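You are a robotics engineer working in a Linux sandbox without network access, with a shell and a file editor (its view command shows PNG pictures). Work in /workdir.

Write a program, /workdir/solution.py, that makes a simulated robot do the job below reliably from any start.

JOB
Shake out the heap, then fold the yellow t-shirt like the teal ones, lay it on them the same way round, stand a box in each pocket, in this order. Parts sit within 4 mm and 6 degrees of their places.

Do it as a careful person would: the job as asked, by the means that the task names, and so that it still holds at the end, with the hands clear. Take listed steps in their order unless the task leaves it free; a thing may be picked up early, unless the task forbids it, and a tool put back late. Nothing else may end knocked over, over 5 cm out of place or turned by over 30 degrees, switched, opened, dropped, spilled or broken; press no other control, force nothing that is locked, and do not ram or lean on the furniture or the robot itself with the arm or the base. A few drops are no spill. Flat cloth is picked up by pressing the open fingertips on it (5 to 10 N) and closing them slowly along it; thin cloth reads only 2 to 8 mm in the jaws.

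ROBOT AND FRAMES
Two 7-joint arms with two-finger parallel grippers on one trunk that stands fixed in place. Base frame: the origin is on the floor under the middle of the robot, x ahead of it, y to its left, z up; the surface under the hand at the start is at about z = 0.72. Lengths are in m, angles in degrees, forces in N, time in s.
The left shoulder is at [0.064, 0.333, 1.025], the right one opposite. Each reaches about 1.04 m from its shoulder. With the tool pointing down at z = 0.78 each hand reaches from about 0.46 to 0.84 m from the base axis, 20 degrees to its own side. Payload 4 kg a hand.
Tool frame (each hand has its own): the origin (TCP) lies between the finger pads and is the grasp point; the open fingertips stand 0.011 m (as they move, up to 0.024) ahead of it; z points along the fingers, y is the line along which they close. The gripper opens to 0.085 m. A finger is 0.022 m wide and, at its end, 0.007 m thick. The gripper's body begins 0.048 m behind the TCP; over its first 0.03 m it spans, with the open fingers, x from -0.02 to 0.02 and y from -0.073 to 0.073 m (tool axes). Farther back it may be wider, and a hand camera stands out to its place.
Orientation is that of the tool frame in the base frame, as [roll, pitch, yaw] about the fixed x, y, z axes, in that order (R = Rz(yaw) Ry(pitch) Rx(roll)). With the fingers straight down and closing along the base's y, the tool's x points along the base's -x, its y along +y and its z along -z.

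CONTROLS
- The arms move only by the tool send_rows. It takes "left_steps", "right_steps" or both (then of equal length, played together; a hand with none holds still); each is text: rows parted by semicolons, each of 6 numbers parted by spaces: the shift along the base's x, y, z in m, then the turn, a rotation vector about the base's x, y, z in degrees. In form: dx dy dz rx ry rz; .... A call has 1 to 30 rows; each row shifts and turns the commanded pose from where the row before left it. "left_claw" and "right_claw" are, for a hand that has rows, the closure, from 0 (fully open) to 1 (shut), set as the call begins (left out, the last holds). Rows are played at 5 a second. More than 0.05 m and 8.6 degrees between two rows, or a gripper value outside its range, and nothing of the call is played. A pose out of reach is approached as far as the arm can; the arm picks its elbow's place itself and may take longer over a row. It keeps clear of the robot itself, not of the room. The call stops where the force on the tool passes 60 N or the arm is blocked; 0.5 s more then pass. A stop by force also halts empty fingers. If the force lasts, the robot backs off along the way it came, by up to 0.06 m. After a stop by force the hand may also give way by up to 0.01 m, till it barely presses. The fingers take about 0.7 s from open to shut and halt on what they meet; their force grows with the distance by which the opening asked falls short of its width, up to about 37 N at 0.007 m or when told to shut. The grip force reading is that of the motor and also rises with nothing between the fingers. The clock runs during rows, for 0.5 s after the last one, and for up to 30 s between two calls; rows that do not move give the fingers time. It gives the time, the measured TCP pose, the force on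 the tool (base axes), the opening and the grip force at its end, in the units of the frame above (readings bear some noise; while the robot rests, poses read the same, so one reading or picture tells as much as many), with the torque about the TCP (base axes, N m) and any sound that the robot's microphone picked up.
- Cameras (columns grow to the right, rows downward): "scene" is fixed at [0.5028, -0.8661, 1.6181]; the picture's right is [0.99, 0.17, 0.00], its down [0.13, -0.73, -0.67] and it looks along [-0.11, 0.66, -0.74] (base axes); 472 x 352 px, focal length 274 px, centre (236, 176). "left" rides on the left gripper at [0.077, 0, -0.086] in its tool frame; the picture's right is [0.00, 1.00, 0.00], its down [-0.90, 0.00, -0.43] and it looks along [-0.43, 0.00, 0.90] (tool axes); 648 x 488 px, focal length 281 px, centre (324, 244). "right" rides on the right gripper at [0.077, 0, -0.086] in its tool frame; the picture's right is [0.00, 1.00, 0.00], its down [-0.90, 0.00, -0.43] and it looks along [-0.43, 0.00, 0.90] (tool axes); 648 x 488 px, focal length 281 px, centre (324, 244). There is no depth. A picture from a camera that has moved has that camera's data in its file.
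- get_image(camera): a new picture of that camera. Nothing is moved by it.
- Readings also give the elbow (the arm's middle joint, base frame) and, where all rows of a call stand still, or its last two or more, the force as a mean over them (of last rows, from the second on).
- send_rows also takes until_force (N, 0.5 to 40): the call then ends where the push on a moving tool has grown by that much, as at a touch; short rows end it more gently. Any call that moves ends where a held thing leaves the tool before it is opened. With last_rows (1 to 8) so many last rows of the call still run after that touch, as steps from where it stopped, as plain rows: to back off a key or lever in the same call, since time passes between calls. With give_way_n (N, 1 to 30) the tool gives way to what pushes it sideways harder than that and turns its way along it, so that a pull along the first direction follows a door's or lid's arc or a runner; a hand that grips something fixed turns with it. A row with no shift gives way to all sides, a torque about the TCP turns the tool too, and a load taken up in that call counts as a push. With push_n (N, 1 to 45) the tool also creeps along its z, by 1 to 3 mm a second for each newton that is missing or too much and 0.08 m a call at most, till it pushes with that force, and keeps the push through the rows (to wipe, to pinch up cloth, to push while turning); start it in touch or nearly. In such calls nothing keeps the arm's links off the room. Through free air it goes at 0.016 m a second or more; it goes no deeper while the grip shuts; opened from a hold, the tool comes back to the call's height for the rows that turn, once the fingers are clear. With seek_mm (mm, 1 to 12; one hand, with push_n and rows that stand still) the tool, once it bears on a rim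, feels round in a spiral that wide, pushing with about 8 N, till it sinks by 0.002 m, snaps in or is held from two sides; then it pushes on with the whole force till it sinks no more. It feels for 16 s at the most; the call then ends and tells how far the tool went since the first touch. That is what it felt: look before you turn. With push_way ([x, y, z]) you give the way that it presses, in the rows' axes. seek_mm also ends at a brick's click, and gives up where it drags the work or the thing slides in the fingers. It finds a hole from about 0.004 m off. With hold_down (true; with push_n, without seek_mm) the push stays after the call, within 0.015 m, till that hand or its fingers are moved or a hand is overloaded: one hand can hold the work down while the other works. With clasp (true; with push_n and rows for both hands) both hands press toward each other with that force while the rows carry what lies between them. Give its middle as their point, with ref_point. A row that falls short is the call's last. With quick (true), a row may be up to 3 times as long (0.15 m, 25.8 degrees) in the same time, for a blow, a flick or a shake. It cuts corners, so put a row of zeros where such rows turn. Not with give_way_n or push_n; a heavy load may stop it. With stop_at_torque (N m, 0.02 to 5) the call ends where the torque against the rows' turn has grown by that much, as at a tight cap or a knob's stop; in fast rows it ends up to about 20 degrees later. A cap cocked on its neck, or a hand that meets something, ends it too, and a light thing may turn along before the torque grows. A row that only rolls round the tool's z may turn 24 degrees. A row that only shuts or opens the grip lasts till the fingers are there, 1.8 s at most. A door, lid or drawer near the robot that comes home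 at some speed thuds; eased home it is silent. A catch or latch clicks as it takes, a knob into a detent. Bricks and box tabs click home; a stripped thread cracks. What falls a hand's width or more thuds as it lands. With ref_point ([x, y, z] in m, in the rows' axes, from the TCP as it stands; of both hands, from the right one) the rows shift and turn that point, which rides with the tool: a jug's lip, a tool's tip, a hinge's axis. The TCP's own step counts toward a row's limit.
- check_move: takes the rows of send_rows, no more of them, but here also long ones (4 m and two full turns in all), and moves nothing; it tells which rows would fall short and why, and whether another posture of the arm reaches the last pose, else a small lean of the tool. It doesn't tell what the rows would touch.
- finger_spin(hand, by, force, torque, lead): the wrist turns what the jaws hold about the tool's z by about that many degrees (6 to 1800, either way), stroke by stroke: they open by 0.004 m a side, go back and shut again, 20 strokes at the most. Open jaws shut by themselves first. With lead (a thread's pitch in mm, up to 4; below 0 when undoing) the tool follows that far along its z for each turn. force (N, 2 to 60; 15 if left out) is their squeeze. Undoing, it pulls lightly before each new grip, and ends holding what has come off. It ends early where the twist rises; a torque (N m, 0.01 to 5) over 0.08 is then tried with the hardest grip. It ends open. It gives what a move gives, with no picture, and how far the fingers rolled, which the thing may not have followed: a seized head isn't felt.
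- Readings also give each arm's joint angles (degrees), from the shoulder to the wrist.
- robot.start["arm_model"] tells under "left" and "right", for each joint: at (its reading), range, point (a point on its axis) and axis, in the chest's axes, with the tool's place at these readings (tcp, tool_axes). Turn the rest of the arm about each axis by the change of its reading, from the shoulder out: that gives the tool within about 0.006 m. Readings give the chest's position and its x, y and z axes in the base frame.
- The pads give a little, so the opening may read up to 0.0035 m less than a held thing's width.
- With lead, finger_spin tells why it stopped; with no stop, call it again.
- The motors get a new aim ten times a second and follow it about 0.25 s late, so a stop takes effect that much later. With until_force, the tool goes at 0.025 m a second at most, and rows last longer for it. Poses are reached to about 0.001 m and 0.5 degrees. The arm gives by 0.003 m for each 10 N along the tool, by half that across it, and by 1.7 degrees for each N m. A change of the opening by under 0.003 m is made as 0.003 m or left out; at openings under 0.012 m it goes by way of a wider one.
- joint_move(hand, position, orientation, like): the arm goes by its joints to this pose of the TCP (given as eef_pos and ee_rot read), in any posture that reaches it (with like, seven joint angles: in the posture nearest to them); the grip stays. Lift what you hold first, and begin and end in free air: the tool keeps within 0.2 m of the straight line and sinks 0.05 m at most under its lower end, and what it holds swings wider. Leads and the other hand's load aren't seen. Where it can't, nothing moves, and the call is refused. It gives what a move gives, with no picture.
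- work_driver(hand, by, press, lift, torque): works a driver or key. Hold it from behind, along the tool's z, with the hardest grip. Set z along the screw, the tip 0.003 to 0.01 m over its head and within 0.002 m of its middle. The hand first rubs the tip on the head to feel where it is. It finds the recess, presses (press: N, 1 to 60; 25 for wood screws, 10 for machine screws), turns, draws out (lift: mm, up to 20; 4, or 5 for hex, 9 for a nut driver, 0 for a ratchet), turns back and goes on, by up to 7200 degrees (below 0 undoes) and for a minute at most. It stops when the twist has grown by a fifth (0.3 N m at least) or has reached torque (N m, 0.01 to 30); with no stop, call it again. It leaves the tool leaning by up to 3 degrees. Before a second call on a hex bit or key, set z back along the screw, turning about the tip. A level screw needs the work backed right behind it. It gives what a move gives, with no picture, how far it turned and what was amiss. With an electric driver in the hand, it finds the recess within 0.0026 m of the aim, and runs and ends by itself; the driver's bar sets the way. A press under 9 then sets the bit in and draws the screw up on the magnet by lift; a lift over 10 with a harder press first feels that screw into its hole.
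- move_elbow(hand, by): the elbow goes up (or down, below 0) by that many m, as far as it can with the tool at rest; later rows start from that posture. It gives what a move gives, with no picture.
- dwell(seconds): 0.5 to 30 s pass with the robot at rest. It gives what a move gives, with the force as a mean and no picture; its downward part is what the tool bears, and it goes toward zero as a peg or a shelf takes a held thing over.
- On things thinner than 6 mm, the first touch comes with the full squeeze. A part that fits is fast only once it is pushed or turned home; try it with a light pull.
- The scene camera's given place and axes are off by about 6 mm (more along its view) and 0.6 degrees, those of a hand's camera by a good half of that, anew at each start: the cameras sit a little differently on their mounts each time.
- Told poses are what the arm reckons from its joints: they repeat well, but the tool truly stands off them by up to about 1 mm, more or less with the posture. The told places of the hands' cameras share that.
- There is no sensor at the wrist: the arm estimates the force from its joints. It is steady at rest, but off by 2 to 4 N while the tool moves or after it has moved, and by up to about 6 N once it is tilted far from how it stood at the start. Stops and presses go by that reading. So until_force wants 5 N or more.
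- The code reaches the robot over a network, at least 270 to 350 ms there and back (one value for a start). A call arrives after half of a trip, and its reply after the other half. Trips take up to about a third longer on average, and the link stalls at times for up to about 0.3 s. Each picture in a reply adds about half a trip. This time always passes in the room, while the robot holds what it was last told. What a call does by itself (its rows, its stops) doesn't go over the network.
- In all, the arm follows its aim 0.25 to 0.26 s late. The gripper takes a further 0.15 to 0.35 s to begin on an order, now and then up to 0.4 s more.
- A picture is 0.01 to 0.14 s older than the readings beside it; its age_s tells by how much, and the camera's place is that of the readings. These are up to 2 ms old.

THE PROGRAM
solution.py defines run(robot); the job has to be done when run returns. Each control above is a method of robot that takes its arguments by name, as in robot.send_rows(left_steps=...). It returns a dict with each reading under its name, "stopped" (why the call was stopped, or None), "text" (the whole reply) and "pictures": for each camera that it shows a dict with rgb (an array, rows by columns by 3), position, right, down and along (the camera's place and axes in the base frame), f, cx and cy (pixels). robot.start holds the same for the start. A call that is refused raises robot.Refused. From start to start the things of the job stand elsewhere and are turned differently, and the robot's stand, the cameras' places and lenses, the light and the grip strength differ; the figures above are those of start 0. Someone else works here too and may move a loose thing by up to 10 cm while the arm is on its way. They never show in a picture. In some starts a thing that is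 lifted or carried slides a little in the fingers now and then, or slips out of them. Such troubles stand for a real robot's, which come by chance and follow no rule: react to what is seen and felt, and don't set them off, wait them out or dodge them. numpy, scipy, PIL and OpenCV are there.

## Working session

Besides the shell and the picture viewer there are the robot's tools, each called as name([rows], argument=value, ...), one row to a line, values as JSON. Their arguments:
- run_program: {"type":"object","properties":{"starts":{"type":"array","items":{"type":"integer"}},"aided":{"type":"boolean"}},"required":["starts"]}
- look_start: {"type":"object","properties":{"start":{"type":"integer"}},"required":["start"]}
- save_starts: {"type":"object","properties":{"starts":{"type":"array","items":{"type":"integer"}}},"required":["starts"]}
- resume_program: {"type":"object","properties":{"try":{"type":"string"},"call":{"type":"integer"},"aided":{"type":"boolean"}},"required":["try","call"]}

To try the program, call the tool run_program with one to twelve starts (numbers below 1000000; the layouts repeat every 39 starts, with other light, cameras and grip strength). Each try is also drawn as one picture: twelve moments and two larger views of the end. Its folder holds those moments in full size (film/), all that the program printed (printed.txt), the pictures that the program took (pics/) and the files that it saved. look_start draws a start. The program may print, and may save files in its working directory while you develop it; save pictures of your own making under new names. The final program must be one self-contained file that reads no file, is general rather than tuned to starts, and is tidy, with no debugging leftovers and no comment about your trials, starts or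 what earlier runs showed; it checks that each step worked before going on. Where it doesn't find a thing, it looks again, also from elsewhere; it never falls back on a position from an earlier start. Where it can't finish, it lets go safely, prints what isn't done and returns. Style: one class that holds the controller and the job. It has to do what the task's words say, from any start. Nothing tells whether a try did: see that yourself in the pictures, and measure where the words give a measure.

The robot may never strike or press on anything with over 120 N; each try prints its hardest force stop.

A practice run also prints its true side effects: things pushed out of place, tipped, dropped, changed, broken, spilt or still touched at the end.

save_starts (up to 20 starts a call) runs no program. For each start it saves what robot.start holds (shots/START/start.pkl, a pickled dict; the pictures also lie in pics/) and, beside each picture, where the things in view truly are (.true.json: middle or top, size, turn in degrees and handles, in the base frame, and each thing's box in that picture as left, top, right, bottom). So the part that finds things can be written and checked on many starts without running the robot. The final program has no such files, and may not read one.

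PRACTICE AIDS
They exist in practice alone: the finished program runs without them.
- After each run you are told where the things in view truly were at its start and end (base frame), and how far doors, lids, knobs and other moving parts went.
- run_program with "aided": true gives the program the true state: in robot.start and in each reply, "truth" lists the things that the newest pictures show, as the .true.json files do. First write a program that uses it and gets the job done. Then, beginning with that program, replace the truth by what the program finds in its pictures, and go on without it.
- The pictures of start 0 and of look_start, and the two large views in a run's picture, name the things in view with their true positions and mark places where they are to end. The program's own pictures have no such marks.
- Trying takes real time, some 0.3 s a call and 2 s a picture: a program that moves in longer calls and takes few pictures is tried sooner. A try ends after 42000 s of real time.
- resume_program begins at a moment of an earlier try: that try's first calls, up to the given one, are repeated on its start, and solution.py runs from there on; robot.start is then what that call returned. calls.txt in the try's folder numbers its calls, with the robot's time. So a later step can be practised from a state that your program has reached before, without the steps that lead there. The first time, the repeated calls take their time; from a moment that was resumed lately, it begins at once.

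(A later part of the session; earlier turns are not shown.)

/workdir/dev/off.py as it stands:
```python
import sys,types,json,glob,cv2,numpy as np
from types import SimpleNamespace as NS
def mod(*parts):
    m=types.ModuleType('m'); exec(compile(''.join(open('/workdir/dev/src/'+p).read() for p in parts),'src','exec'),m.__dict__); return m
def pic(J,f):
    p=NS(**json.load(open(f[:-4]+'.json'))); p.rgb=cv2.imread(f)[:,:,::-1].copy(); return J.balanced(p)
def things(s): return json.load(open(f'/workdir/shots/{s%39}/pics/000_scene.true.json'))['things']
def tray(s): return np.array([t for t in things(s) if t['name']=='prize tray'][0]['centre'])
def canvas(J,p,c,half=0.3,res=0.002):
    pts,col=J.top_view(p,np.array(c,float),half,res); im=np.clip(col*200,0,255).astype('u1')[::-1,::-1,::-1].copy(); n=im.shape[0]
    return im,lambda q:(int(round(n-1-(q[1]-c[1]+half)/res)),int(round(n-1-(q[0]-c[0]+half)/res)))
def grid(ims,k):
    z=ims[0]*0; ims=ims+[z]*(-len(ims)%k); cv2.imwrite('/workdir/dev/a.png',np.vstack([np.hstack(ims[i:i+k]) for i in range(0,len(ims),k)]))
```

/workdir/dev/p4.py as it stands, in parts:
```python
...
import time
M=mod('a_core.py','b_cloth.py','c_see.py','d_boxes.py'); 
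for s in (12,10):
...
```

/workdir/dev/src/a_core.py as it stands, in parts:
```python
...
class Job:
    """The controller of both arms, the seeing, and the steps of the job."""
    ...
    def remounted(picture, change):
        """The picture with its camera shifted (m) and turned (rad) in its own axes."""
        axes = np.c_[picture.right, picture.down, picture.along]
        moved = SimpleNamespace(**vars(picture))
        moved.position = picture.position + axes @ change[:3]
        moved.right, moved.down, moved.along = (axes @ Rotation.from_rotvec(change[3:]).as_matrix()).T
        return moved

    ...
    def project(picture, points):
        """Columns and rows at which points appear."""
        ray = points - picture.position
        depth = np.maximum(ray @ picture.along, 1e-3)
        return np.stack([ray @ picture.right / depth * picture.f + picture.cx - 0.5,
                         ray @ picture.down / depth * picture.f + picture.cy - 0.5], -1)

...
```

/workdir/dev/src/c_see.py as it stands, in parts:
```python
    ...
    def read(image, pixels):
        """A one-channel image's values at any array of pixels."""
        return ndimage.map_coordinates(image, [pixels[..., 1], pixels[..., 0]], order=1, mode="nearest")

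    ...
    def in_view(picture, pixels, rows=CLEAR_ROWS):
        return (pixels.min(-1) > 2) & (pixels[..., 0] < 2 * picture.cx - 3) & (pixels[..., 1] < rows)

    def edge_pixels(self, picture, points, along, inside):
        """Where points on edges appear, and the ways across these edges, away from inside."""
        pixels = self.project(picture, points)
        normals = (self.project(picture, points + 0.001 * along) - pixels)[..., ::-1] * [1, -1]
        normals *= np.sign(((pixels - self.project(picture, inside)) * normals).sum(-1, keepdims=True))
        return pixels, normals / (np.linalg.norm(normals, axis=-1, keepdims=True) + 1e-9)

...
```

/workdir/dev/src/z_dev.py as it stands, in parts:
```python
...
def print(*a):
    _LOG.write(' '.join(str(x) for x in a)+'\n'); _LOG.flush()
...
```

```bash
cd /workdir; grep -v "pic right" runs/016_start7/log.txt | cut -c1-230 | head -90
```

```text
#12 t=32 calib [  0.2978  -0.3802 -90.1194] [-0.0026  0.001   0.0101  0.0016  0.0058 -0.0003] 0.95
#16 t=40 pockets [1 1 1 1 1] [-0.0002 -0.      0.0373] 0.85
box [ 0.269 -0.57   0.754] tilt 6 share 0.93 err [-0.7  0.1 -1.6] yaw 0 truetilt 11 cost 7 pocket 0.034 [267, -571, 780, 167, -2, -1] [355, -419, 781, -90, 0, 6]
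#29 t=59 hover [ 1.3 -0.1 -0.2] 1.00 | r [260, -571, 831, 167, -2, 0] F[-1, 0, 1] gap 0.0505 j[33, -27, 68, 35]
#31 t=63 felt None | r [269, -571, 780, 166, -2, 0] F[-2, -2, 0] gap 0.0505 j[26, -37, 75, 26]
#35 t=68 held [ 3.4 -0.1  0.1] [-0.1  4.5  0.2] 0.87 grip 5.9 | r [264, -571, 884, 167, -2, -1] F[-1, 1, 0] gap 0.0331 j[39, -19, 59, 45]
#38 t=76 held [ 0.3  0.9 -0. ] [-0.1  0.6 -0.1] 0.83 grip 6.1 | r [355, -415, 822, -90, 0, 11] F[-2, -1, -1] gap 0.0331 j[16, 11, 87, 23]
#39 t=78 aim [ 0.2 -0.5 -0.5] | r [354, -416, 808, -90, 0, 11] F[-1, -1, 0] gap 0.0331 j[16, 11, 87, 20]
#40 t=80 felt None | r [354, -415, 780, -90, 0, 11] F[-1, -2, 4] gap 0.0331 j[16, 12, 85, 14]
#40 t=80 above 0.0017 | r [354, -415, 780, -90, 0, 11] F[-1, -2, 4] gap 0.0331 j[16, 12, 85, 14]
#46 t=90 pockets [0 1 1 1 1] [-0.0001 -0.0001  0.0058] 0.82
#46 t=90 sits [ 0.9  0.8 -0.8] 0.5 0.88
box [ 0.358 -0.609  0.756] tilt 0 share 0.87 err [-0.  0. -1.] yaw 0 truetilt 0 cost 4 pocket 0.04800000000000001 [358, -609, 782, 165, 0, 0] [355, -340, 781, 180, 0, 0]
#59 t=110 hover [ 0.4 -0.2  0.3] 1.00 | r [358, -609, 832, 165, 0, 0] F[-1, -1, 0] gap 0.0641 j[40, -31, 58, 45]
#61 t=114 felt None | r [360, -609, 783, 165, 0, 0] F[-2, -1, 0] gap 0.0641 j[36, -37, 63, 38]
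#65 t=119 held [-0.  -2.8  2.7] [1.  0.4 0.1] 0.80 grip 5.2 | r [359, -609, 886, 165, 0, 0] F[-3, -1, -1] gap 0.0473 j[46, -26, 54, 53]
#68 t=124 held [ 0.1  0.4 -1.3] [ 0.1  0.3 -0. ] 0.80 grip 5.4 | r [358, -341, 824, 180, 0, 1] F[-2, 1, 0] gap 0.0473 j[35, -26, 31, 32]
#69 t=126 aim [-0.  -0.1  0.3] | r [357, -340, 811, 180, 1, 1] F[-1, 1, -1] gap 0.0473 j[34, -30, 34, 29]
  #70 !! [] stopped in row 7 (right hand): the force on the tool changed by as much as was asked; the commanded pose now lies on the row's line, as far along as t [-18, -4, -12, 86, -3, 76, 6] [19, 31, 27, 134, -36, 23, 39]
#70 t=129 felt stopped in row 7 (right hand): the force on the tool changed by as much as was asked; the commanded pose now lies on the row's line, as far along as the tool got | r [358, -340, 781, 180, 1, 1] F[-1, 0, 3] gap 0.047
#70 t=129 above 0.0012 | r [358, -340, 781, 180, 1, 1] F[-1, 0, 3] gap 0.0473 j[27, -36, 39, 23]
reset right [ 73. -14. 106. 138.   3.  40.  30.]
#77 t=144 pockets [0 0 1 1 1] [-0.0002  0.0001 -0.0013] 0.76
#77 t=144 sits [ 0.6  1.2 -0.7] 0.7 0.87
#77 t=144 sits [ 1.3 -0.4 -0.3] 1.9 0.85
box [ 0.44  -0.68   0.736] tilt 89 share 0.97 err [ 0.2  0.4 -1.2] yaw 0 truetilt 90 cost 138 spot 0.04800000000000001 [443, -697, 747, 99, 0, 17] [325, -702, 769, 30, 0, -72]
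box [ 0.536 -0.608  0.756] tilt 0 share 0.87 err [ 0.1 -0.  -1.3] yaw 0 truetilt 0 cost 7 pocket 0.04800000000000001 [536, -608, 782, 162, 0, 1] [298, -460, 781, 180, 0, 0]
#94 t=174 hover [ 0.2 -0.2  0.3] 1.00 | r [538, -607, 832, 162, 0, 1] F[0, 0, 0] gap 0.0644 j[-20, 17, 0, 58]
#96 t=178 felt None | r [536, -608, 781, 162, 0, 1] F[-2, -1, 0] gap 0.0644 j[-18, 19, -2, 51]
#100 t=182 held [-0.  -0.3  0.5] [1.5 0.2 0.4] 0.73 grip 5.6 | r [537, -609, 885, 162, 0, 1] F[-1, 0, -1] gap 0.0473 j[-22, 17, 0, 64]
#103 t=187 held [ 0.  -0.5  0.4] [ 0.1 -0.1 -0.2] 0.83 grip 5.8 | r [299, -460, 821, -180, 0, 2] F[-1, 0, 1] gap 0.0473 j[-25, 23, 4, 27]
#104 t=190 aim [0.7 0.1 0.2] | r [299, -460, 810, -180, 0, 2] F[-1, -1, 1] gap 0.0473 j[-23, 25, 2, 25]
  #105 !! [] stopped in row 5 (right hand): the force on the tool changed by as much as was asked; the commanded pose now lies on the row's line, as far along as t [-18, -4, -12, 86, -3, 76, 6] [-44, 27, -21, 136, 26, 22, 1]
#105 t=191 felt stopped in row 5 (right hand): the force on the tool changed by as much as was asked; the commanded pose now lies on the row's line, as far along as the tool got | r [298, -461, 800, -180, 0, 2] F[-2, -1, -1] gap 0
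  #106 !! [] stopped in row 3 (right hand): the force on the tool changed by as much as was asked; the commanded pose now lies on the row's line, as far along as t [-18, -4, -12, 86, -3, 76, 6] [-43, 28, -20, 136, 27, 21, 0]
#106 t=193 felt stopped in row 3 (right hand): the force on the tool changed by as much as was asked; the commanded pose now lies on the row's line, as far along as the tool got | r [298, -461, 795, -180, 0, 1] F[-1, -1, -1] gap 0
  #107 !! [] stopped in row 2 (right hand): it sank and bears again, or is held from two sides; the commanded pose is now the measured one [-18, -4, -12, 86, -3, 76, 6] [-38, 32, -13, 138, 31, 14, -3]
#107 t=199 seek [ -3.5  -0.4 -14. ] stopped in row 2 (right hand): it sank and bears again, or is held from two sides; the commanded pose is now the measured one e right tool went since the first touch: [-0.0024, 0.0002, -0.0234]
chest position: [-0.0001, -0.0001, 1.0249]
chest axes: [[1.0, 0.0, 0.0], [0.0, 1.0, 0.0], [0.0, 0.0, 1.0]]
stopped in row 2 (right hand): it sank and bears again, or is held from two sides; the commanded pose is now the measured one | r [295, -461, 768, -180, 0, 2] F[-1, 0, 1] gap 0.0467 j[-13, 31, -3, 14]
#108 t=201 felt None | r [295, -460, 779, -180, 0, 2] F[-1, 0, 0] gap 0.0467 j[-15, 30, -2, 17]
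#108 t=201 above 0.0001 | r [295, -460, 779, -180, 0, 2] F[-1, 0, 0] gap 0.0467 j[-15, 30, -2, 17]
#114 t=208 pockets [0 0 0 1 1] [-0.0002  0.0002 -0.0304] 0.78
#114 t=208 sits [ 0.7  1.3 -0.4] 1.4 0.87
#114 t=208 sits [ 1.6 -0.6  0.1] 2.5 0.85
#114 t=208 sits [ 2.9 -0.9 -6.6] 5.8 0.52
box [ 0.287 -0.46   0.764] tilt 84 share 0.63 err [0.  1.4 3.1] yaw 5 truetilt 52 cost 229 spot 0.04800000000000001 [303, -457, 777, -175, 5, 12] [333, -768, 748, 180, 0, 18]
box [ 0.286 -0.462  0.769] tilt 84 share 0.53 err [-0.8 -1.4  7.9] yaw -2 truetilt 52 cost 124 spot 0.048 [308, -466, 779, -3, 15, -42] [323, -768, 774, 180, 0, 42]
box [ 0.44  -0.679  0.736] tilt 89 share 1.00 err [-0.1  0.5 -0.9] yaw 0 truetilt 90 cost 136 spot 0.04800000000000001 [443, -698, 747, 99, 1, 23] [375, -702, 770, 30, 0, -66]
reset right [   9.   56.   62.   97.  -22.   93. -114.]
#136 t=254 hover [ 4.3 -0.  -3.1] 0.55 | r [302, -479, 827, -3, 15, -42] F[-1, 0, 0] gap 0.0644 j[12, -1, -146, 79]
#138 t=258 felt None | r [311, -466, 779, -3, 15, -42] F[-3, -1, 0] gap 0.0644 j[10, -2, -148, 74]
  #139 !! [] stopped in row 1 (right hand): the held thing left the tool; the commanded pose is now the measured one [-18, -4, -12, 86, -3, 76, 6] [-18, 54, 10, 96, -3, 75, -148]
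#142 t=264 held [-5.9  5.7  1.6] [-1.5 -1.3  0.3] 0.27 grip 0.1 | r [306, -479, 884, -3, 15, -42] F[-2, 0, -1] gap 0.0447 j[12, 0, -146, 87]
the box is not held as it should be
#147 t=275 pockets [0 0 0 1 1] [-0.0006  0.0003 -0.1352] 0.80
#147 t=275 sits [ 0.4  1.5 -0.5] 1.3 0.87
#147 t=275 sits [ 1.4 -0.4 -0.2] 2.0 0.83
#147 t=275 sits [ 2.   0.3 -6.5] 7.2 0.48
box [ 0.285 -0.458  0.766] tilt 96 share 0.57 err [-1.7  0.5  4.9] yaw 52 truetilt 55 cost 231 spot 0.03400000000000001 [303, -460, 776, 177, -4, 18] [332, -708, 756, 180, 0, 12]
box [ 0.285 -0.461  0.766] tilt 94 share 0.53 err [-2.1 -2.2  4.6] yaw 0 truetilt 55 cost 206 spot 0.04800000000000001 [270, -464, 776, 1, 15, 5] [315, -696, 765, 90, 0, -90]
box [ 0.44  -0.68   0.736] tilt 88 share 0.98 err [-0.   0.4 -1.2] yaw 0 truetilt 90 cost 136 spot 0.04800000000000001 [443, -698, 747, 100, 1, 23] [375, -702, 770, 30, 0, -66]
#168 t=314 hover [0.4 0.5 0.3] 0.83 | r [445, -697, 797, 100, 1, 23] F[0, 0, -1] gap 0.0647 j[11, -19, -22, 82]
#170 t=318 felt None | r [443, -697, 746, 100, 1, 23] F[0, 0, 0] gap 0.0647 j[11, -20, -20, 77]
#174 t=323 held [-0.7  0.5  0.5] [-2.5 -0.  -0.1] 0.93 grip 5.4 | r [445, -696, 885, 99, 2, 23] F[-1, 1, 0] gap 0.0473 j[12, -18, -25, 92]
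#177 t=330 held [-0.  -1.6  1. ] [ 0.2  0.1 -0.2] 0.93 grip 4.6 | r [375, -702, 809, 30, 0, -68] F[-3, 0, 0] gap 0.0473 j[57, 1, -116, 81]
#178 t=332 aim [ 0.2 -0.7  0.6] | r [374, -703, 800, 29, 0, -69] F[-3, -1, -1] gap 0.0473 j[56, 1, -116, 82]
#179 t=334 felt None | r [373, -702, 769, 30, 0, -68] F[-2, 0, 2] gap 0.0473 j[55, -1, -118, 80]
#179 t=334 above 0.0009 | r [373, -702, 769, 30, 0, -68] F[-2, 0, 2] gap 0.0473 j[55, -1, -118, 80]
reset right [-65.  32. -99. 139.  47.  62. -51.]
#186 t=353 pockets [0 0 0 1 1] [-7.000e-04  1.000e-04 -1.372e-01] 0.78
#186 t=353 sits [ 0.4  1.2 -0.4] 1.1 0.87
#186 t=353 sits [ 1.2 -0.6 -0.1] 2.0 0.87
#186 t=353 sits [ 1.8  0.2 -7.5] 7.4 0.52
box [ 0.285 -0.46   0.765] tilt 96 share 0.65 err [-2.  -1.4  4.5] yaw 0 truetilt 55 cost 209 spot 0.048 [302, -463, 775, 180, -14, 12] [521, -697, 766, 60, 0, -84]
box [ 0.285 -0.457  0.763] tilt 83 share 0.53 err [-2.5  1.7  1.7] yaw 0 truetilt 55 cost 134 spot 0.04800000000000001 [301, -455, 776, -180, 8, 12] [471, -698, 769, 60, 0, -72]
box [ 0.364 -0.707  0.75 ] tilt 0 share 0.87 err [ 0.4  0.1 -1.3] yaw 0 truetilt 0 cost 20 pocket 0.033999999999999996 [363, -705, 775, 120, 0, -12] [298, -383, 781, -90, 0, -12]
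#207 t=393 hover [ 0.   1.5 -0.1] 0.90 | r [363, -705, 825, 120, 0, -12] F[-1, 1, 1] gap 0.0505 j[7, -3, -8, 26]
#209 t=397 felt None | r [364, -703, 775, 120, 0, -12] F[-1, 0, 1] gap 0.0505 j[6, -4, -7, 18]
#213 t=403 held [1.2 0.5 1.2] [1.5 4.7 0.1] 0.70 grip 6.9 | r [364, -703, 883, 120, 1, -12] F[-2, 1, 0] gap 0.0331 j[8, -2, -8, 35]
#216 t=410 held [-0.7 -0.6 -1. ] [ 0.9 -0.1  1. ] 0.57 grip 6.7 | r [298, -384, 822, -90, 2, -17] F[-1, -2, -1] gap 0.0331 j[-44, 10, 105, 27]
#217 t=413 aim [ 0.2 -0.  -0.2] | r [298, -383, 809, -89, 2, -16] F[-1, -1, 0] gap 0.0331 j[-42, 13, 104, 24]
  #218 !! [] stopped in row 4 (right hand): the force on the tool changed by as much as was asked; the commanded pose now lies on the row's line, as far along as t [-18, -4, -12, 86, -3, 76, 6] [-62, 34, -40, 138, 14, 21, 104]
#218 t=414 felt stopped in row 4 (right hand): the force on the tool changed by as much as was asked; the commanded pose now lies on the row's line, as far along as the tool got | r [298, -383, 799, -89, 2, -17] F[-1, -1, 0] gap 0
  #219 !! [] stopped in row 3 (right hand): the force on the tool changed by as much as was asked; the commanded pose now lies on the row's line, as far along as t [-18, -4, -12, 86, -3, 76, 6] [-61, 34, -39, 138, 15, 21, 103]
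#219 t=416 felt stopped in row 3 (right hand): the force on the tool changed by as much as was asked; the commanded pose now lies on the row's line, as far along as the tool got | r [298, -382, 796, -89, 2, -17] F[0, 0, 0] gap 0.0
  #220 !! [] stopped in row 2 (right hand): it sank and bears again, or is held from two sides; the commanded pose is now the measured one [-18, -4, -12, 86, -3, 76, 6] [-59, 36, -37, 138, 16, 18, 103]
#220 t=420 seek [0.8 0.5 4.9] stopped in row 2 (right hand): it sank and bears again, or is held from two sides; the commanded pose is now the measured one he right tool went since the first touch: [0.0002, 0.0004, -0.0067]
chest position: [-0.0001, -0.0001, 1.0249]
```

View /workdir/runs/016_start7/film.png

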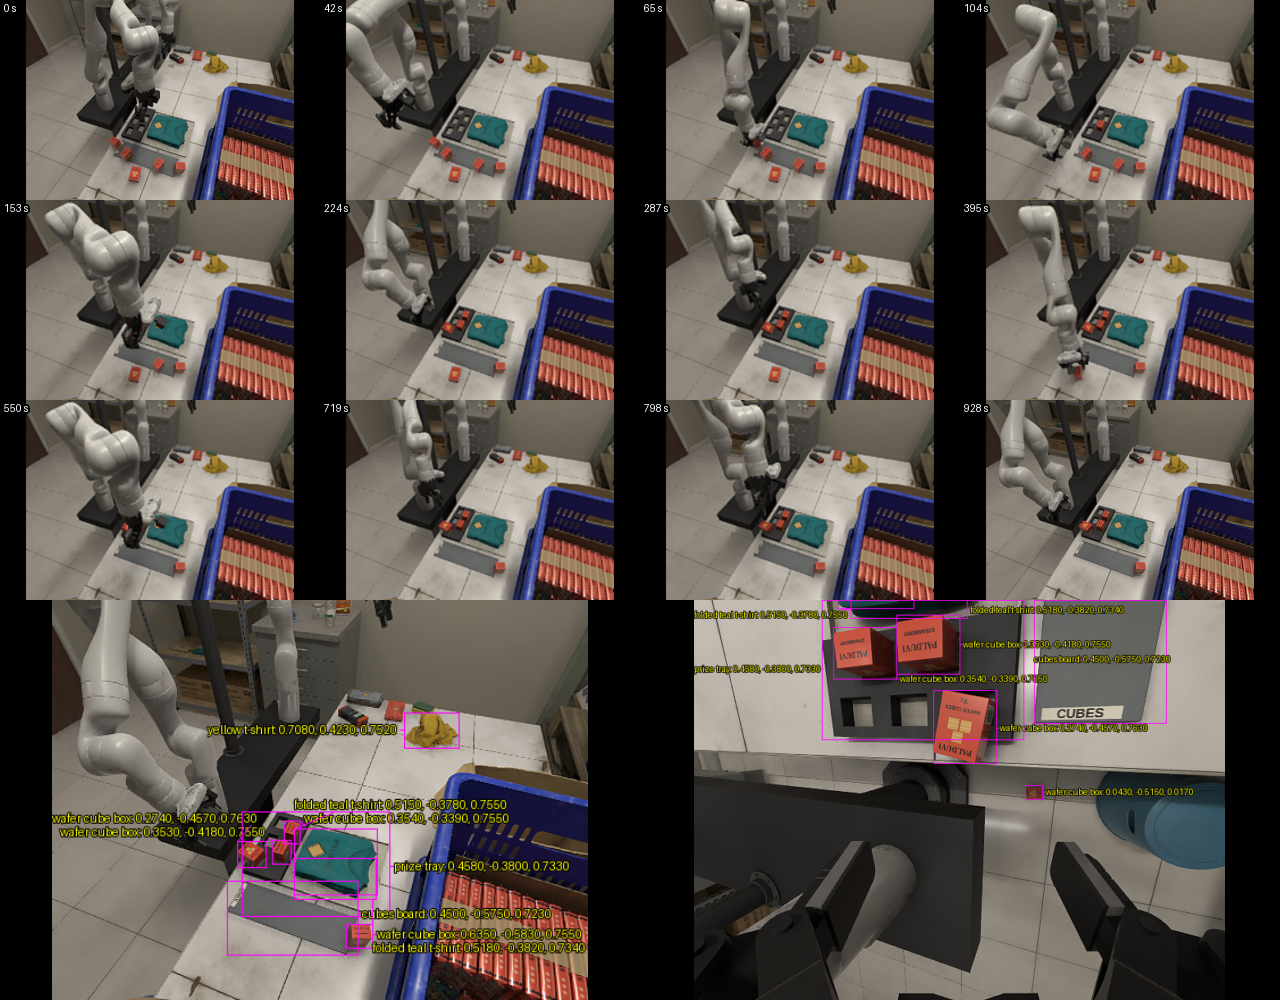

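```bash
cd /workdir/dev; cat > p1.py <<'E'
from off import *
from scipy.optimize import least_squares
from scipy import ndimage
M=mod('a_core.py','c_see.py'); J=M.Job(NS(start={})); ims=[]
def edges(q,t,cam):
    zt,zf,hx,hy,xn,xf,pn,pf,oy=q[:9]; zf=.724; P=[];N=[];K=[]
    for (x,y) in [(xn,-pn),(xn,0),(xn,pn),(xf,-pf),(xf,pf)]:
        c=np.array([t[0]+x,t[1]+y+oy,0])
        for i,(n,h,l) in enumerate((((1,0,0),hx,hy),((-1,0,0),hx,hy),((0,1,0),hy,hx),((0,-1,0),hy,hx))):
            n=np.array(n,float); a=np.cross([0,0,1],n); e=c+n*h
            z=zt if (cam-e)@n>0 else zf
            for s in (-.2,0,.2): P.append(e+a*l*s+[0,0,z]); N.append(n); K.append(i+4*(z==zt)+8*(x==xf))
    return np.array(P),np.array(N),np.array(K)
for s in (7,6):
    t=tray(s); fs=sorted(glob.glob(f'../runs/016_start{s}/pics/*right.png'))[2:8]; ps=[pic(J,f) for f in fs]
    q=np.array([0.746,0.724,0.0185,0.0255,-0.164,-0.106,0.08,0.04,0]+[0,0,.005,0,0,0])
    for R in (10,6,4,3,3):
        obs=[]
        for p0 in ps:
            p=J.remounted(p0,q[9:]); P,N,K=edges(q,t,p.position); u,n=J.edge_pixels(p,P,np.cross([0,0,1],N),P-N*.01)
            k=np.arange(-R,R+.01,.125); g=J.read(p.brightness,u[:,None]+n[:,None]*k[None,:,None]); d=-ndimage.gaussian_filter1d(g,4,axis=1,order=1)
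            obs.append((u+n*k[d.argmax(1)][:,None],n,K))
        f=lambda q:np.concatenate([((J.project(J.remounted(p,q[9:]),edges(q,t,J.remounted(p,q[9:]).position)[0])-o)*n).sum(1) for p,(o,n,K) in zip(ps,obs)])
        r=least_squares(f,q,loss='soft_l1',f_scale=.5,x_scale=1e-3); q=r.x
    K=np.concatenate([o[2] for o in obs])
    print(s,q.round(4),np.median(abs(r.fun)).round(2),{k:np.median(r.fun[K==k]).round(1).item() for k in range(16) if (K==k).any()})
    for p0 in ps[1:4]:
        p=J.remounted(p0,q[9:]); p.colour=p.rgb/200.; ims.append(canvas(J,p,[t[0]-.135,t[1]+.02,.746],.075,.0003)[0])
grid(ims[:3],3)
E
python3 p1.py
```

```text
7 [ 7.4390000e-01 -3.3825393e+03  1.6100000e-02  2.5100000e-02
 -1.6390000e-01 -1.0770000e-01  7.9900000e-02  4.0000000e-02
 -1.0000000e-04 -3.2000000e-03  3.0000000e-03  1.2000000e-02
  1.3800000e-02  7.8000000e-03 -1.2000000e-03] 0.28 {1: -0.3, 2: 0.0, 3: 0.1, 4: -0.7, 6: 0.1, 7: 0.1, 8: 0.5, 9: 0.3, 10: -0.2, 11: -0.0, 13: 0.4, 14: 0.2, 15: 0.2}
6 [ 7.445e-01  1.500e-03  1.830e-02  2.530e-02 -1.629e-01 -1.056e-01
  8.020e-02  4.010e-02 -8.000e-04 -8.000e-04 -1.000e-04 -1.400e-03
  3.500e-03  6.700e-03 -3.600e-03] 0.12 {1: 0.0, 2: 0.0, 3: -0.0, 4: 0.0, 6: 0.1, 7: -0.0, 8: -0.1, 9: -0.0, 10: 0.0, 11: -0.0, 13: -0.2, 14: -0.0, 15: -0.0}
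```

View /workdir/dev/a.png

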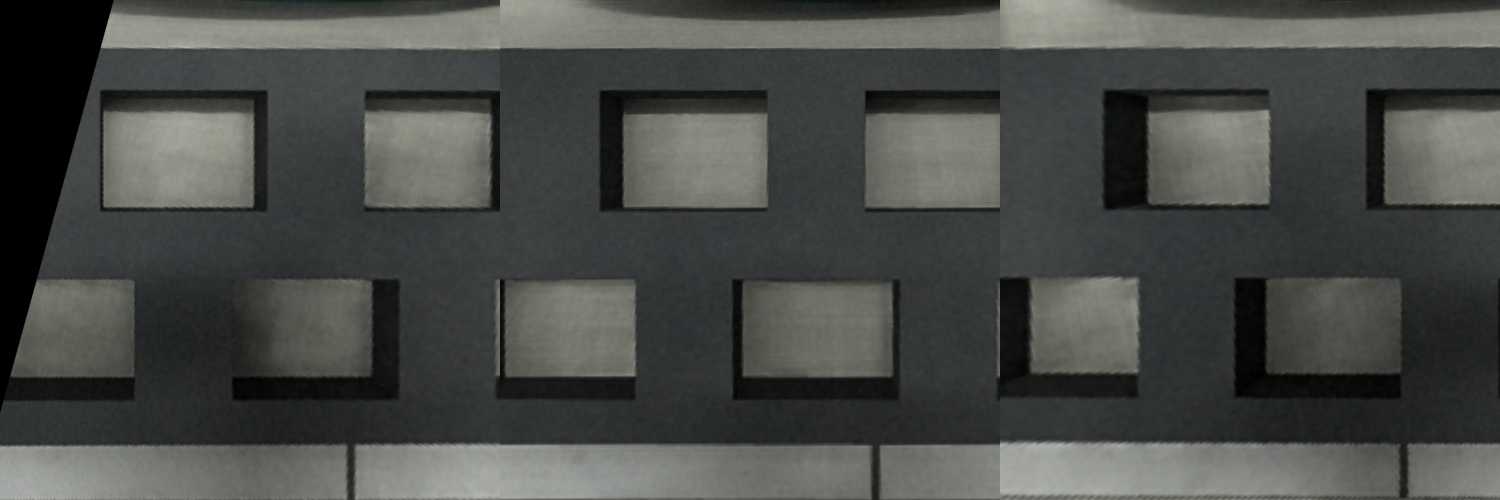

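```bash
cd /workdir/dev; python3 -c "
import cv2,numpy as np
ims=[cv2.imread('../runs/016_start7/pics/%03d_right.png'%n)[60:440,110:540] for n in (38,68,103,216)]
cv2.imwrite('a.png',np.hstack(ims))"
```

```text
[ WARN:0@0.047] global loadsave.cpp:275 findDecoder imread_('../runs/016_start7/pics/068_right.png'): can't open/read file: check file path/integrity
Traceback (most recent call last):
  File "<string>", line 3, in <module>
    ims=[cv2.imread('../runs/016_start7/pics/%03d_right.png'%n)[60:440,110:540] for n in (38,68,103,216)]
         ~~~~~~~~~~~~~~~~~~~~~~~~~~~~~~~~~~~~~~~~~~~~~~~~~~~~~~^^^^^^^^^^^^^^^^
TypeError: 'NoneType' object is not subscriptable
```

View /workdir/dev/a.png

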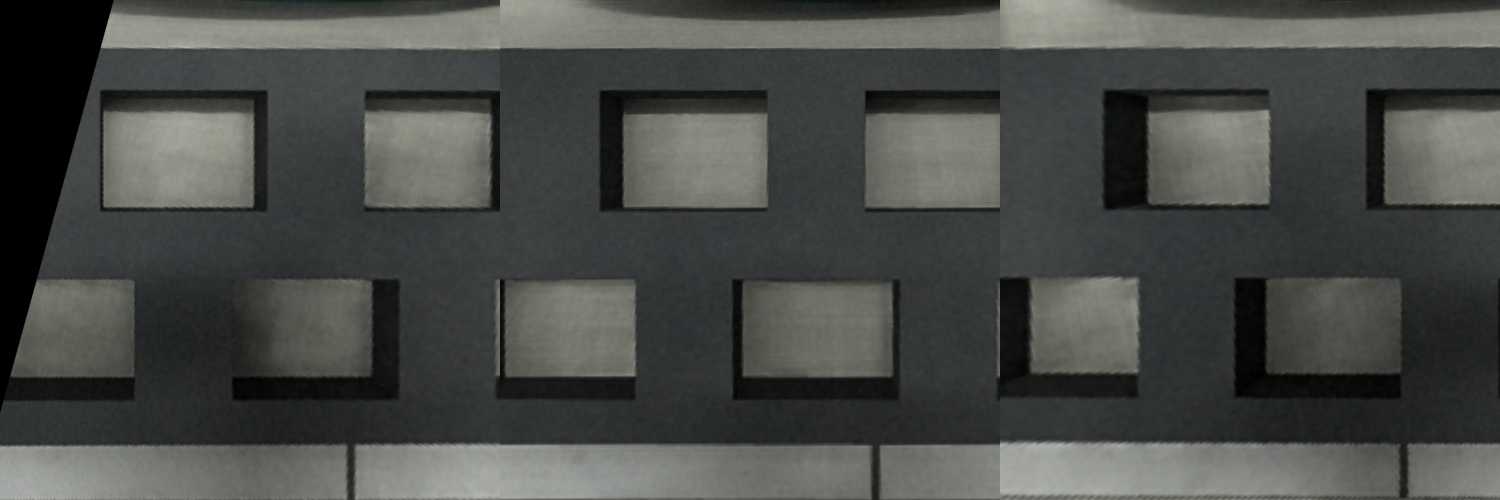

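```bash
cd /workdir/dev; ls ../runs/016_start7/pics/*.png | xargs -n1 basename | cut -c1-3 | tr '\n' ' '; echo; ls ../runs/016_start6/pics/*.png | xargs -n1 basename | cut -c1-3 | tr '\n' ' '; grep "held\|above\|calib" ../runs/016_start6/log.txt | cut -c1-110 | head -24
```

```text
000 000 000 006 008 011 014 016 019 021 024 026 028 031 034 038 045 049 057 059 062 064 066 069 072 076 083 087 094 098 100 102 105 107 109 112 114 118 124 128 138 140 143 145 147 149 152 154 156 159 161 166 172 176 178 180 182 184 187 189 191 193 196 198 201 208 211 219 221 224 226 228 230 232 234 237 239 241 244 251 254 265 267 270 272 274 276 278 280 282 286 292 295 301 308 319 321 323 325 327 329 332 334 336 338 340 343 350 358 360 362 364 366 368 371 373 375 377 379 381 383 385 388 390 392 394 396 398 400 403 405 408 410 412 414 416 418 420 422 424 426 429 431 434 436 438 440 442 444 446 450 452 454 456 458 460 462 465 467 469 472 474 476 478 481 483 485 487 489 491 493 497 499 501 503 505 507 509 512 514 516 518 521 523 525 528 530 532 534 536 538 540 
000 000 000 006 008 011 013 016 018 021 024 026 028 031 033 037 044 048 056 058 062 065 067 070 072 076 083 087 094 096 099 101 103 106 108 111 118 122 133 135 137 140 142 144 146 150 156 160 170 172 175 177 179 181 184 186 188 192 198 202 208 211 213 215 217 219 221 224 226 229 236 248 250 252 254 256 259 261 263 265 267 269 272 274 276 278 280 282 285 287 289 291 293 295 297 300 302 304 306 308 310 312 315 317 319 321 323 325 328 331 333 335 337 339 341 343 346 348 350 352 354 356 358 360 362 365 367 369 371 373 375 377 379 381 384 386 388 390 392 394 396 398 400 402 405 407 409 411 413 415 417 419 421 423 426 428 430 432 434 436 438 440 442 444 446 449 451 453 455 #12 t=30 calib [  0.2472  -0.3808 -89.7289] [-0.0008 -0.0001 -0.0018  0.0024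  0.0075 -0.0086] 0.98
#35 t=66 held [ 0.3 -1.7  2.5] [ 1.6 -1.  -0.2] 0.83 grip 5.1 | r [259, -604, 885, -116, -1, 0] F[-1, -1, -1] 
#38 t=71 held [-0.2  1.  -1.4] [-0.3 -0.3  0.1] 0.80 grip 5.3 | r [307, -420, 823, -180, -1, 2] F[0, 0, 0] gap
#40 t=76 above 0.0015 | r [305, -420, 781, -180, -2, 1] F[-1, 0, 2] gap 0.0473 j[26, -42, 66, 21]
#66 t=117 held [ 0.6 -1.9  0.9] [ 1.5  0.1 -0.1] 0.80 grip 5.3 | r [340, -580, 885, 169, 0, 6] F[0, 0, -1] gap
#69 t=122 held [ 0.4  0.3 -0.4] [ 0.2 -0.1 -0. ] 0.80 grip 5.4 | r [307, -340, 822, -180, 0, 8] F[0, 1, 1] gap
#71 t=126 above 0.0011 | r [307, -339, 780, -180, 0, 8] F[-1, -1, 4] gap 0.0473 j[-8, 11, -10, 23]
#96 t=161 held [-1.1 -3.3  3.3] [ 2.9 -6.5 -0.1] 0.77 grip 10.2 | r [410, -607, 884, -179, -7, 6] F[0, 0, -1] 
#99 t=166 held [ 0.3  0.6 -0.3] [-0.4 -0.2 -0.2] 0.87 grip 10.8 | r [252, -463, 824, 180, -7, 9] F[1, 0, 0] ga
  #103 !! [] stopped in row 2 (right hand): it sank and bears again, or is held from two sides; the commanded 
#103 t=177 seek [-0.5  0.5 -2.5] stopped in row 2 (right hand): it sank and bears again, or is held from two s
stopped in row 2 (right hand): it sank and bears again, or is held from two sides; the commanded pose is now t
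#104 t=178 above -0.0006 | r [251, -461, 780, 179, -6, 9] F[0, 0, 1] gap 0.0473 j[-1, 0, 34, 25]
#129 t=213 held [ 0.6 -3.6  0.9] [2.3 0.  0.3] 0.63 grip 4.4 | r [479, -635, 885, 164, 0, 7] F[0, 0, 0] gap 0.
#132 t=218 held [-0.   0.9 -0.2] [-0.8 -0.2  0.1] 0.80 grip 4.3 | r [253, -460, 821, -179, 0, 9] F[0, 0, -1] g
  #136 !! [] stopped in row 2 (right hand): it sank and bears again, or is held from two sides; the commanded 
#136 t=229 seek [-4.8  0.3 -9.9] stopped in row 2 (right hand): it sank and bears again, or is held from two s
stopped in row 2 (right hand): it sank and bears again, or is held from two sides; the commanded pose is now t
#137 t=231 above 0.0002 | r [247, -460, 779, -180, 0, 8] F[1, 0, -1] gap 0.0467 j[-3, 18, 12, 19]
#166 t=284 held [0.6 2.1 1.1] [-0.7 -0.6 -0.2] 0.87 grip 4.9 | r [536, -602, 884, -2, 0, 18] F[-1, 0, 1] gap 0
#169 t=291 held [-1.9 -1.6 -0.5] [-1.  -0.3  0.1] 0.80 grip 4.8 | r [252, -301, 821, -180, 1, 19] F[0, 0, 0] g
#171 t=295 above 0.0015 | r [250, -300, 780, -180, 1, 20] F[0, 0, 4] gap 0.0473 j[-10, 6, -14, 32]
#200 t=345 held [3.5 0.7 0.6] [-10.2   1.8  -8.8] 0.55 grip 9.8 | r [250, -451, 884, -179, 9, 13] F[0, -1, 1] 
```

```bash
cd /workdir/dev; python3 -c "
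import cv2,numpy as np
ims=[cv2.imread('../runs/016_start%d/pics/%03d_right.png'%n)[60:440,110:540] for n in ((7,38),(7,69),(7,109),(6,106))]
cv2.imwrite('a.png',np.hstack(ims))"; grep -n "get_image" ../runs/016_start7/calls.txt | sed -n '13,14p;21,22p'; sed -n '36,42p' ../runs/016_start7/calls.txt | cut -c1-150
```

```text
29:29 59.5 s get_image
35:35 68.7 s get_image
54:54 101.3 s get_image
56:56 104.6 s get_image
36 73.4 s send_rows
37 75.8 s send_rows
38 76.2 s get_image
39 77.9 s send_rows
40 80.2 s send_rows
41 81.7 s send_rows
42 83.7 s send_rows
```

View /workdir/dev/a.png

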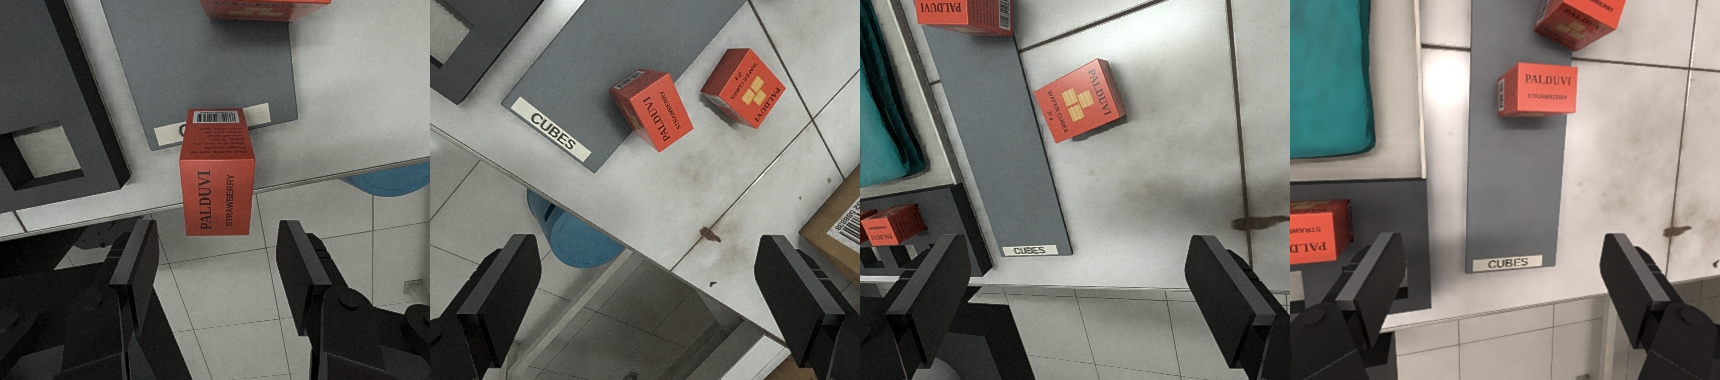

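```bash
cd /workdir/dev; cat >> off.py <<'E'
def shots(run):
    """call number -> picture file"""
    d=f'/workdir/runs/{run}'; fs=[f for f in sorted(glob.glob(d+'/pics/*.png'),key=lambda f:int(f.split('/')[-1].split('_')[0])) if not f.split('/')[-1].startswith('000')]
    ns=[int(l.split()[0]) for l in open(d+'/calls.txt') if 'get_image' in l]
    return dict(zip(ns[-len(fs):],fs))
E
python3 -c "
from off import *
ims=[cv2.imread(shots('016_start%d'%s)[n])[60:440,110:540] for s,n in ((7,38),(7,68),(7,103),(6,99))]
cv2.imwrite('a.png',np.hstack(ims))"
```

```text
(no output)
```

View /workdir/dev/a.png

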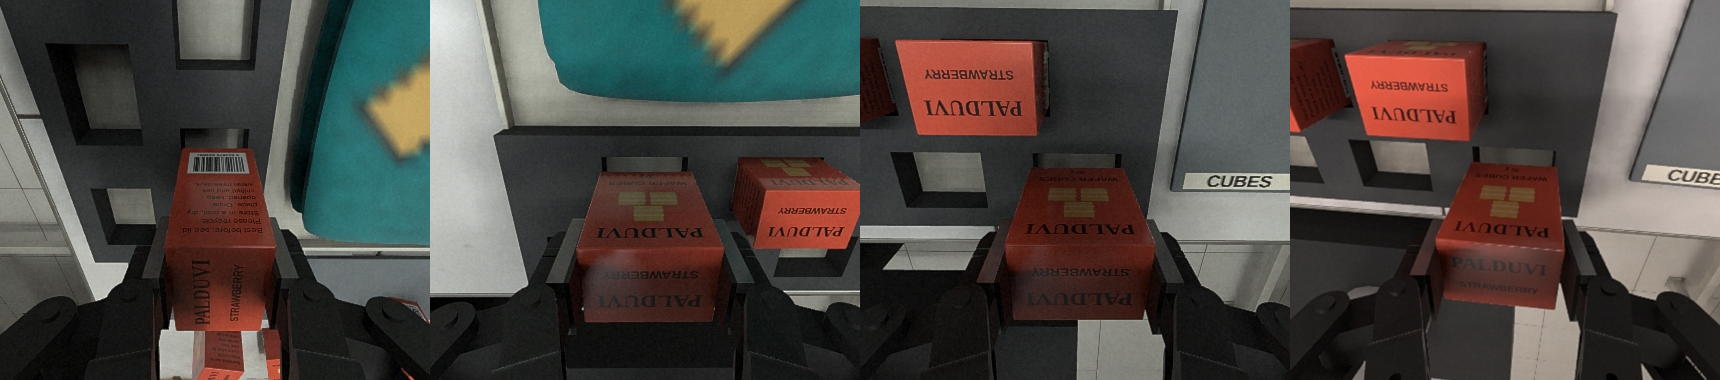

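```bash
cd /workdir/dev; grep -h "^box" ../runs/016_start6/log.txt ../runs/016_start7/log.txt | cut -c1-95 | awk '!s[$2 $3]++' | head -24; cat > p1.py <<'E'
from off import *
from scipy.optimize import least_squares
from scipy import ndimage
M=mod('a_core.py','c_see.py'); J=M.Job(NS(start={})); ims=[]
def edges(q,t,cam):
    hx,hy,xn,xf,pn,pf,bn,bf,by=q[:9]; P=[];N=[];U=[]
    for (x,y,a,b,sg) in [(xn,-pn,hx,hy,1),(xn,0,hx,hy,1),(xn,pn,hx,hy,1),(xf,-pf,hx,hy,1),(xf,pf,hx,hy,1),((bn+bf)/2,0,(bf-bn)/2,by,-1)]:
        c=np.array([t[0]+x,t[1]+y+q[15],.746])
        for n,h,l in (((1,0,0),a,b),((-1,0,0),a,b),((0,1,0),b,a),((0,-1,0),b,a)):
            n=np.array(n,float); al=np.cross([0,0,1],n); e=c+n*h; w=(cam-e)@(-n*sg)/(cam[2]-.746)  # >0: wall shows
            for s in (-.6,-.3,0,.3,.6): P.append(e+al*l*s); N.append(n*sg*(-1 if w>0 else 1)); U.append(w<-0.01 or w>.08)
    return np.array(P),np.array(N),np.array(U)
for s in (7,6):
    t=tray(s); fs=sorted(glob.glob(f'../runs/016_start{s}/pics/*right.png'))[2:8]; ps=[pic(J,f) for f in fs]
    q=np.array([0.018,0.0255,-0.163,-0.106,0.08,0.04,-.195,-.075,.125]+[0,0,.005,0,0,0,0])
    for R in (10,6,4,3,3):
        obs=[]
        for p0 in ps:
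            p=J.remounted(p0,q[9:15]); P,N,U=edges(q,t,p.position); u,n=J.edge_pixels(p,P,np.cross([0,0,1],N),P-N*.01)
            k=np.arange(-R,R+.01,.125); g=J.read(p.brightness,u[:,None]+n[:,None]*k[None,:,None]); d=-ndimage.gaussian_filter1d(g,4,axis=1,order=1)
            obs.append((u+n*k[d.argmax(1)][:,None],n,U&J.in_view(p,u)))
        f=lambda q:np.concatenate([((J.project(J.remounted(p,q[9:15]),edges(q,t,p.position)[0])-o)*n).sum(1)[U] for p,(o,n,U) in zip(ps,obs)])
        r=least_squares(f,q,loss='cauchy',f_scale=R/8,x_scale=1e-3); q=r.x
    print(s,(q*1e3).round(1),np.median(abs(r.fun)).round(2))
E
python3 p1.py
```

```text
box [ 0.257 -0.601  0.757] tilt 1 share 0.93 err [-0.5 -0.4 -0.5] yaw 0 truetilt 0 cost 3 pocke
box [ 0.339 -0.579  0.756] tilt 0 share 0.88 err [-0.2 -0.9 -1. ] yaw 0 truetilt 0 cost 6 pocke
box [ 0.408 -0.594  0.756] tilt 7 share 0.85 err [-0.1  1.6 -0.6] yaw 0 truetilt 0 cost 8 pocke
box [ 0.477 -0.634  0.756] tilt 0 share 0.87 err [-0.6 -0.2 -1.1] yaw 0 truetilt 0 cost 9 pocke
box [ 0.238 -0.46   0.764] tilt 85 share 0.60 err [-0.5  0.4  3.1] yaw 6 truetilt 53 cost 135 s
box [ 0.54  -0.602  0.756] tilt 0 share 0.85 err [-0.2 -0.6 -1.4] yaw 0 truetilt 0 cost 26 pock
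box [ 0.235 -0.462  0.765] tilt 96 share 0.62 err [-2.7 -1.9  4.1] yaw 0 truetilt 53 cost 305 s
box [ 0.227 -0.459  0.763] tilt 90 share 0.93 err [-0.2 -0.6 -0.3] yaw 0 truetilt 90 cost 1376 
box [ 0.269 -0.57   0.754] tilt 6 share 0.93 err [-0.7  0.1 -1.6] yaw 0 truetilt 11 cost 7 pock
box [ 0.358 -0.609  0.756] tilt 0 share 0.87 err [-0.  0. -1.] yaw 0 truetilt 0 cost 4 pocket 0
box [ 0.44  -0.68   0.736] tilt 89 share 0.97 err [ 0.2  0.4 -1.2] yaw 0 truetilt 90 cost 138 s
box [ 0.536 -0.608  0.756] tilt 0 share 0.87 err [ 0.1 -0.  -1.3] yaw 0 truetilt 0 cost 7 pocke
box [ 0.287 -0.46   0.764] tilt 84 share 0.63 err [0.  1.4 3.1] yaw 5 truetilt 52 cost 229 spot
box [ 0.286 -0.462  0.769] tilt 84 share 0.53 err [-0.8 -1.4  7.9] yaw -2 truetilt 52 cost 124 
box [ 0.285 -0.458  0.766] tilt 96 share 0.57 err [-1.7  0.5  4.9] yaw 52 truetilt 55 cost 231 
box [ 0.364 -0.707  0.75 ] tilt 0 share 0.87 err [ 0.4  0.1 -1.3] yaw 0 truetilt 0 cost 20 pock
box [ 0.299 -0.375  0.777] tilt 0 share 0.90 err [ 0.4  0.3 -0.2] yaw 0 truetilt 0 cost 14 pock
box [ 0.284 -0.458  0.765] tilt 98 share 0.60 err [-2.1  0.4  4.5] yaw -1 truetilt 55 cost 266 
box [ 0.275 -0.457  0.762] tilt 92 share 0.92 err [ 1.1 -0.2 -0.7] yaw 0 truetilt 90 cost 1290 
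7 [ 1.840e+01  2.550e+01 -1.624e+02 -1.048e+02  8.050e+01  4.030e+01
 -1.944e+02 -7.370e+01  1.259e+02 -2.600e+00  3.800e+00  9.000e+00
  1.270e+01  6.100e+00 -2.100e+00 -1.000e-01] 0.25
6 [  18.3   25.4 -162.8 -105.3   80.4   40.2 -194.8  -74.3  125.5   -1.1
    0.8   -3.3    3.8    7.7   -2.8   -0.9] 0.13
```

```bash
cd /workdir/dev; python3 - <<'E'
s=open('p1.py').read()
s=s.replace("[2:8]","[2:16]").replace("+[0,0,.005,0,0,0,0])","+[0,0,.005,0,0,0,0,0,0,0])")
s=s.replace("for s in (7,6):","""def prj(p,P,q):
    u=J.project(J.remounted(p,q[9:15]),P+[0,0,q[18]*F[2]]); c=np.array([p.cx-.5,p.cy-.5]); d=(u-c); return c+d*(1+q[16]*F[0]+q[17]*F[1]*(d**2).sum(1,keepdims=True)/p.f**2)
for s,F in [(s,F) for s in (7,6) for F in ((0,0,0),(1,0,1),(1,1,1))]:""")
s=s.replace("u,n=J.edge_pixels(p,P,np.cross([0,0,1],N),P-N*.01)","u,n=J.edge_pixels(p,P,np.cross([0,0,1],N),P-N*.01); u=prj(p0,P,q)")
s=s.replace("J.project(J.remounted(p,q[9:15]),edges(q,t,p.position)[0])","prj(p,edges(q,t,p.position)[0],q)")
s=s.replace("r=least_squares(f,q,","r=least_squares(lambda q:np.r_[f(q),q[16:]*10],q,").replace("print(s,(q*1e3).round(1),","print(s,F,*(q*1e3).round(1),'res',")
open('p1b.py','w').write(s)
E
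python3 p1b.py
```

```text
7 (0, 0, 0) 18.3 25.3 -162.4 -105.3 80.0 40.0 -194.3 -74.4 125.0 -2.7 2.4 10.1 7.3 5.9 -2.1 -0.1 0.0 0.0 0.0 res 0.25
7 (1, 0, 1) 18.3 25.3 -162.3 -105.2 80.0 40.0 -194.2 -74.4 124.9 -2.7 1.1 11.9 5.8 6.5 -2.0 -0.2 -0.9 0.0 -1.9 res 0.13
7 (1, 1, 1) 18.3 25.3 -162.3 -105.2 80.0 40.0 -194.2 -74.4 124.9 -2.7 1.1 11.9 5.8 6.6 -2.0 -0.2 -0.9 -0.1 -1.9 res 0.13
6 (0, 0, 0) 18.2 25.3 -162.8 -105.8 79.9 40.0 -194.6 -74.9 124.9 -0.8 0.5 -2.0 4.1 6.5 -2.8 -0.9 0.0 0.0 0.0 res 0.24
6 (1, 0, 1) 18.2 25.3 -162.9 -105.7 80.0 40.0 -194.6 -74.9 124.9 -0.9 -0.4 -0.6 3.4 6.8 -2.9 -0.8 -0.4 0.0 -1.6 res 0.13
6 (1, 1, 1) 18.2 25.3 -162.9 -105.7 80.0 40.0 -194.6 -74.9 124.9 -0.9 -0.4 -0.6 3.4 6.9 -2.9 -0.8 -0.4 -0.4 -1.6 res 0.13
```

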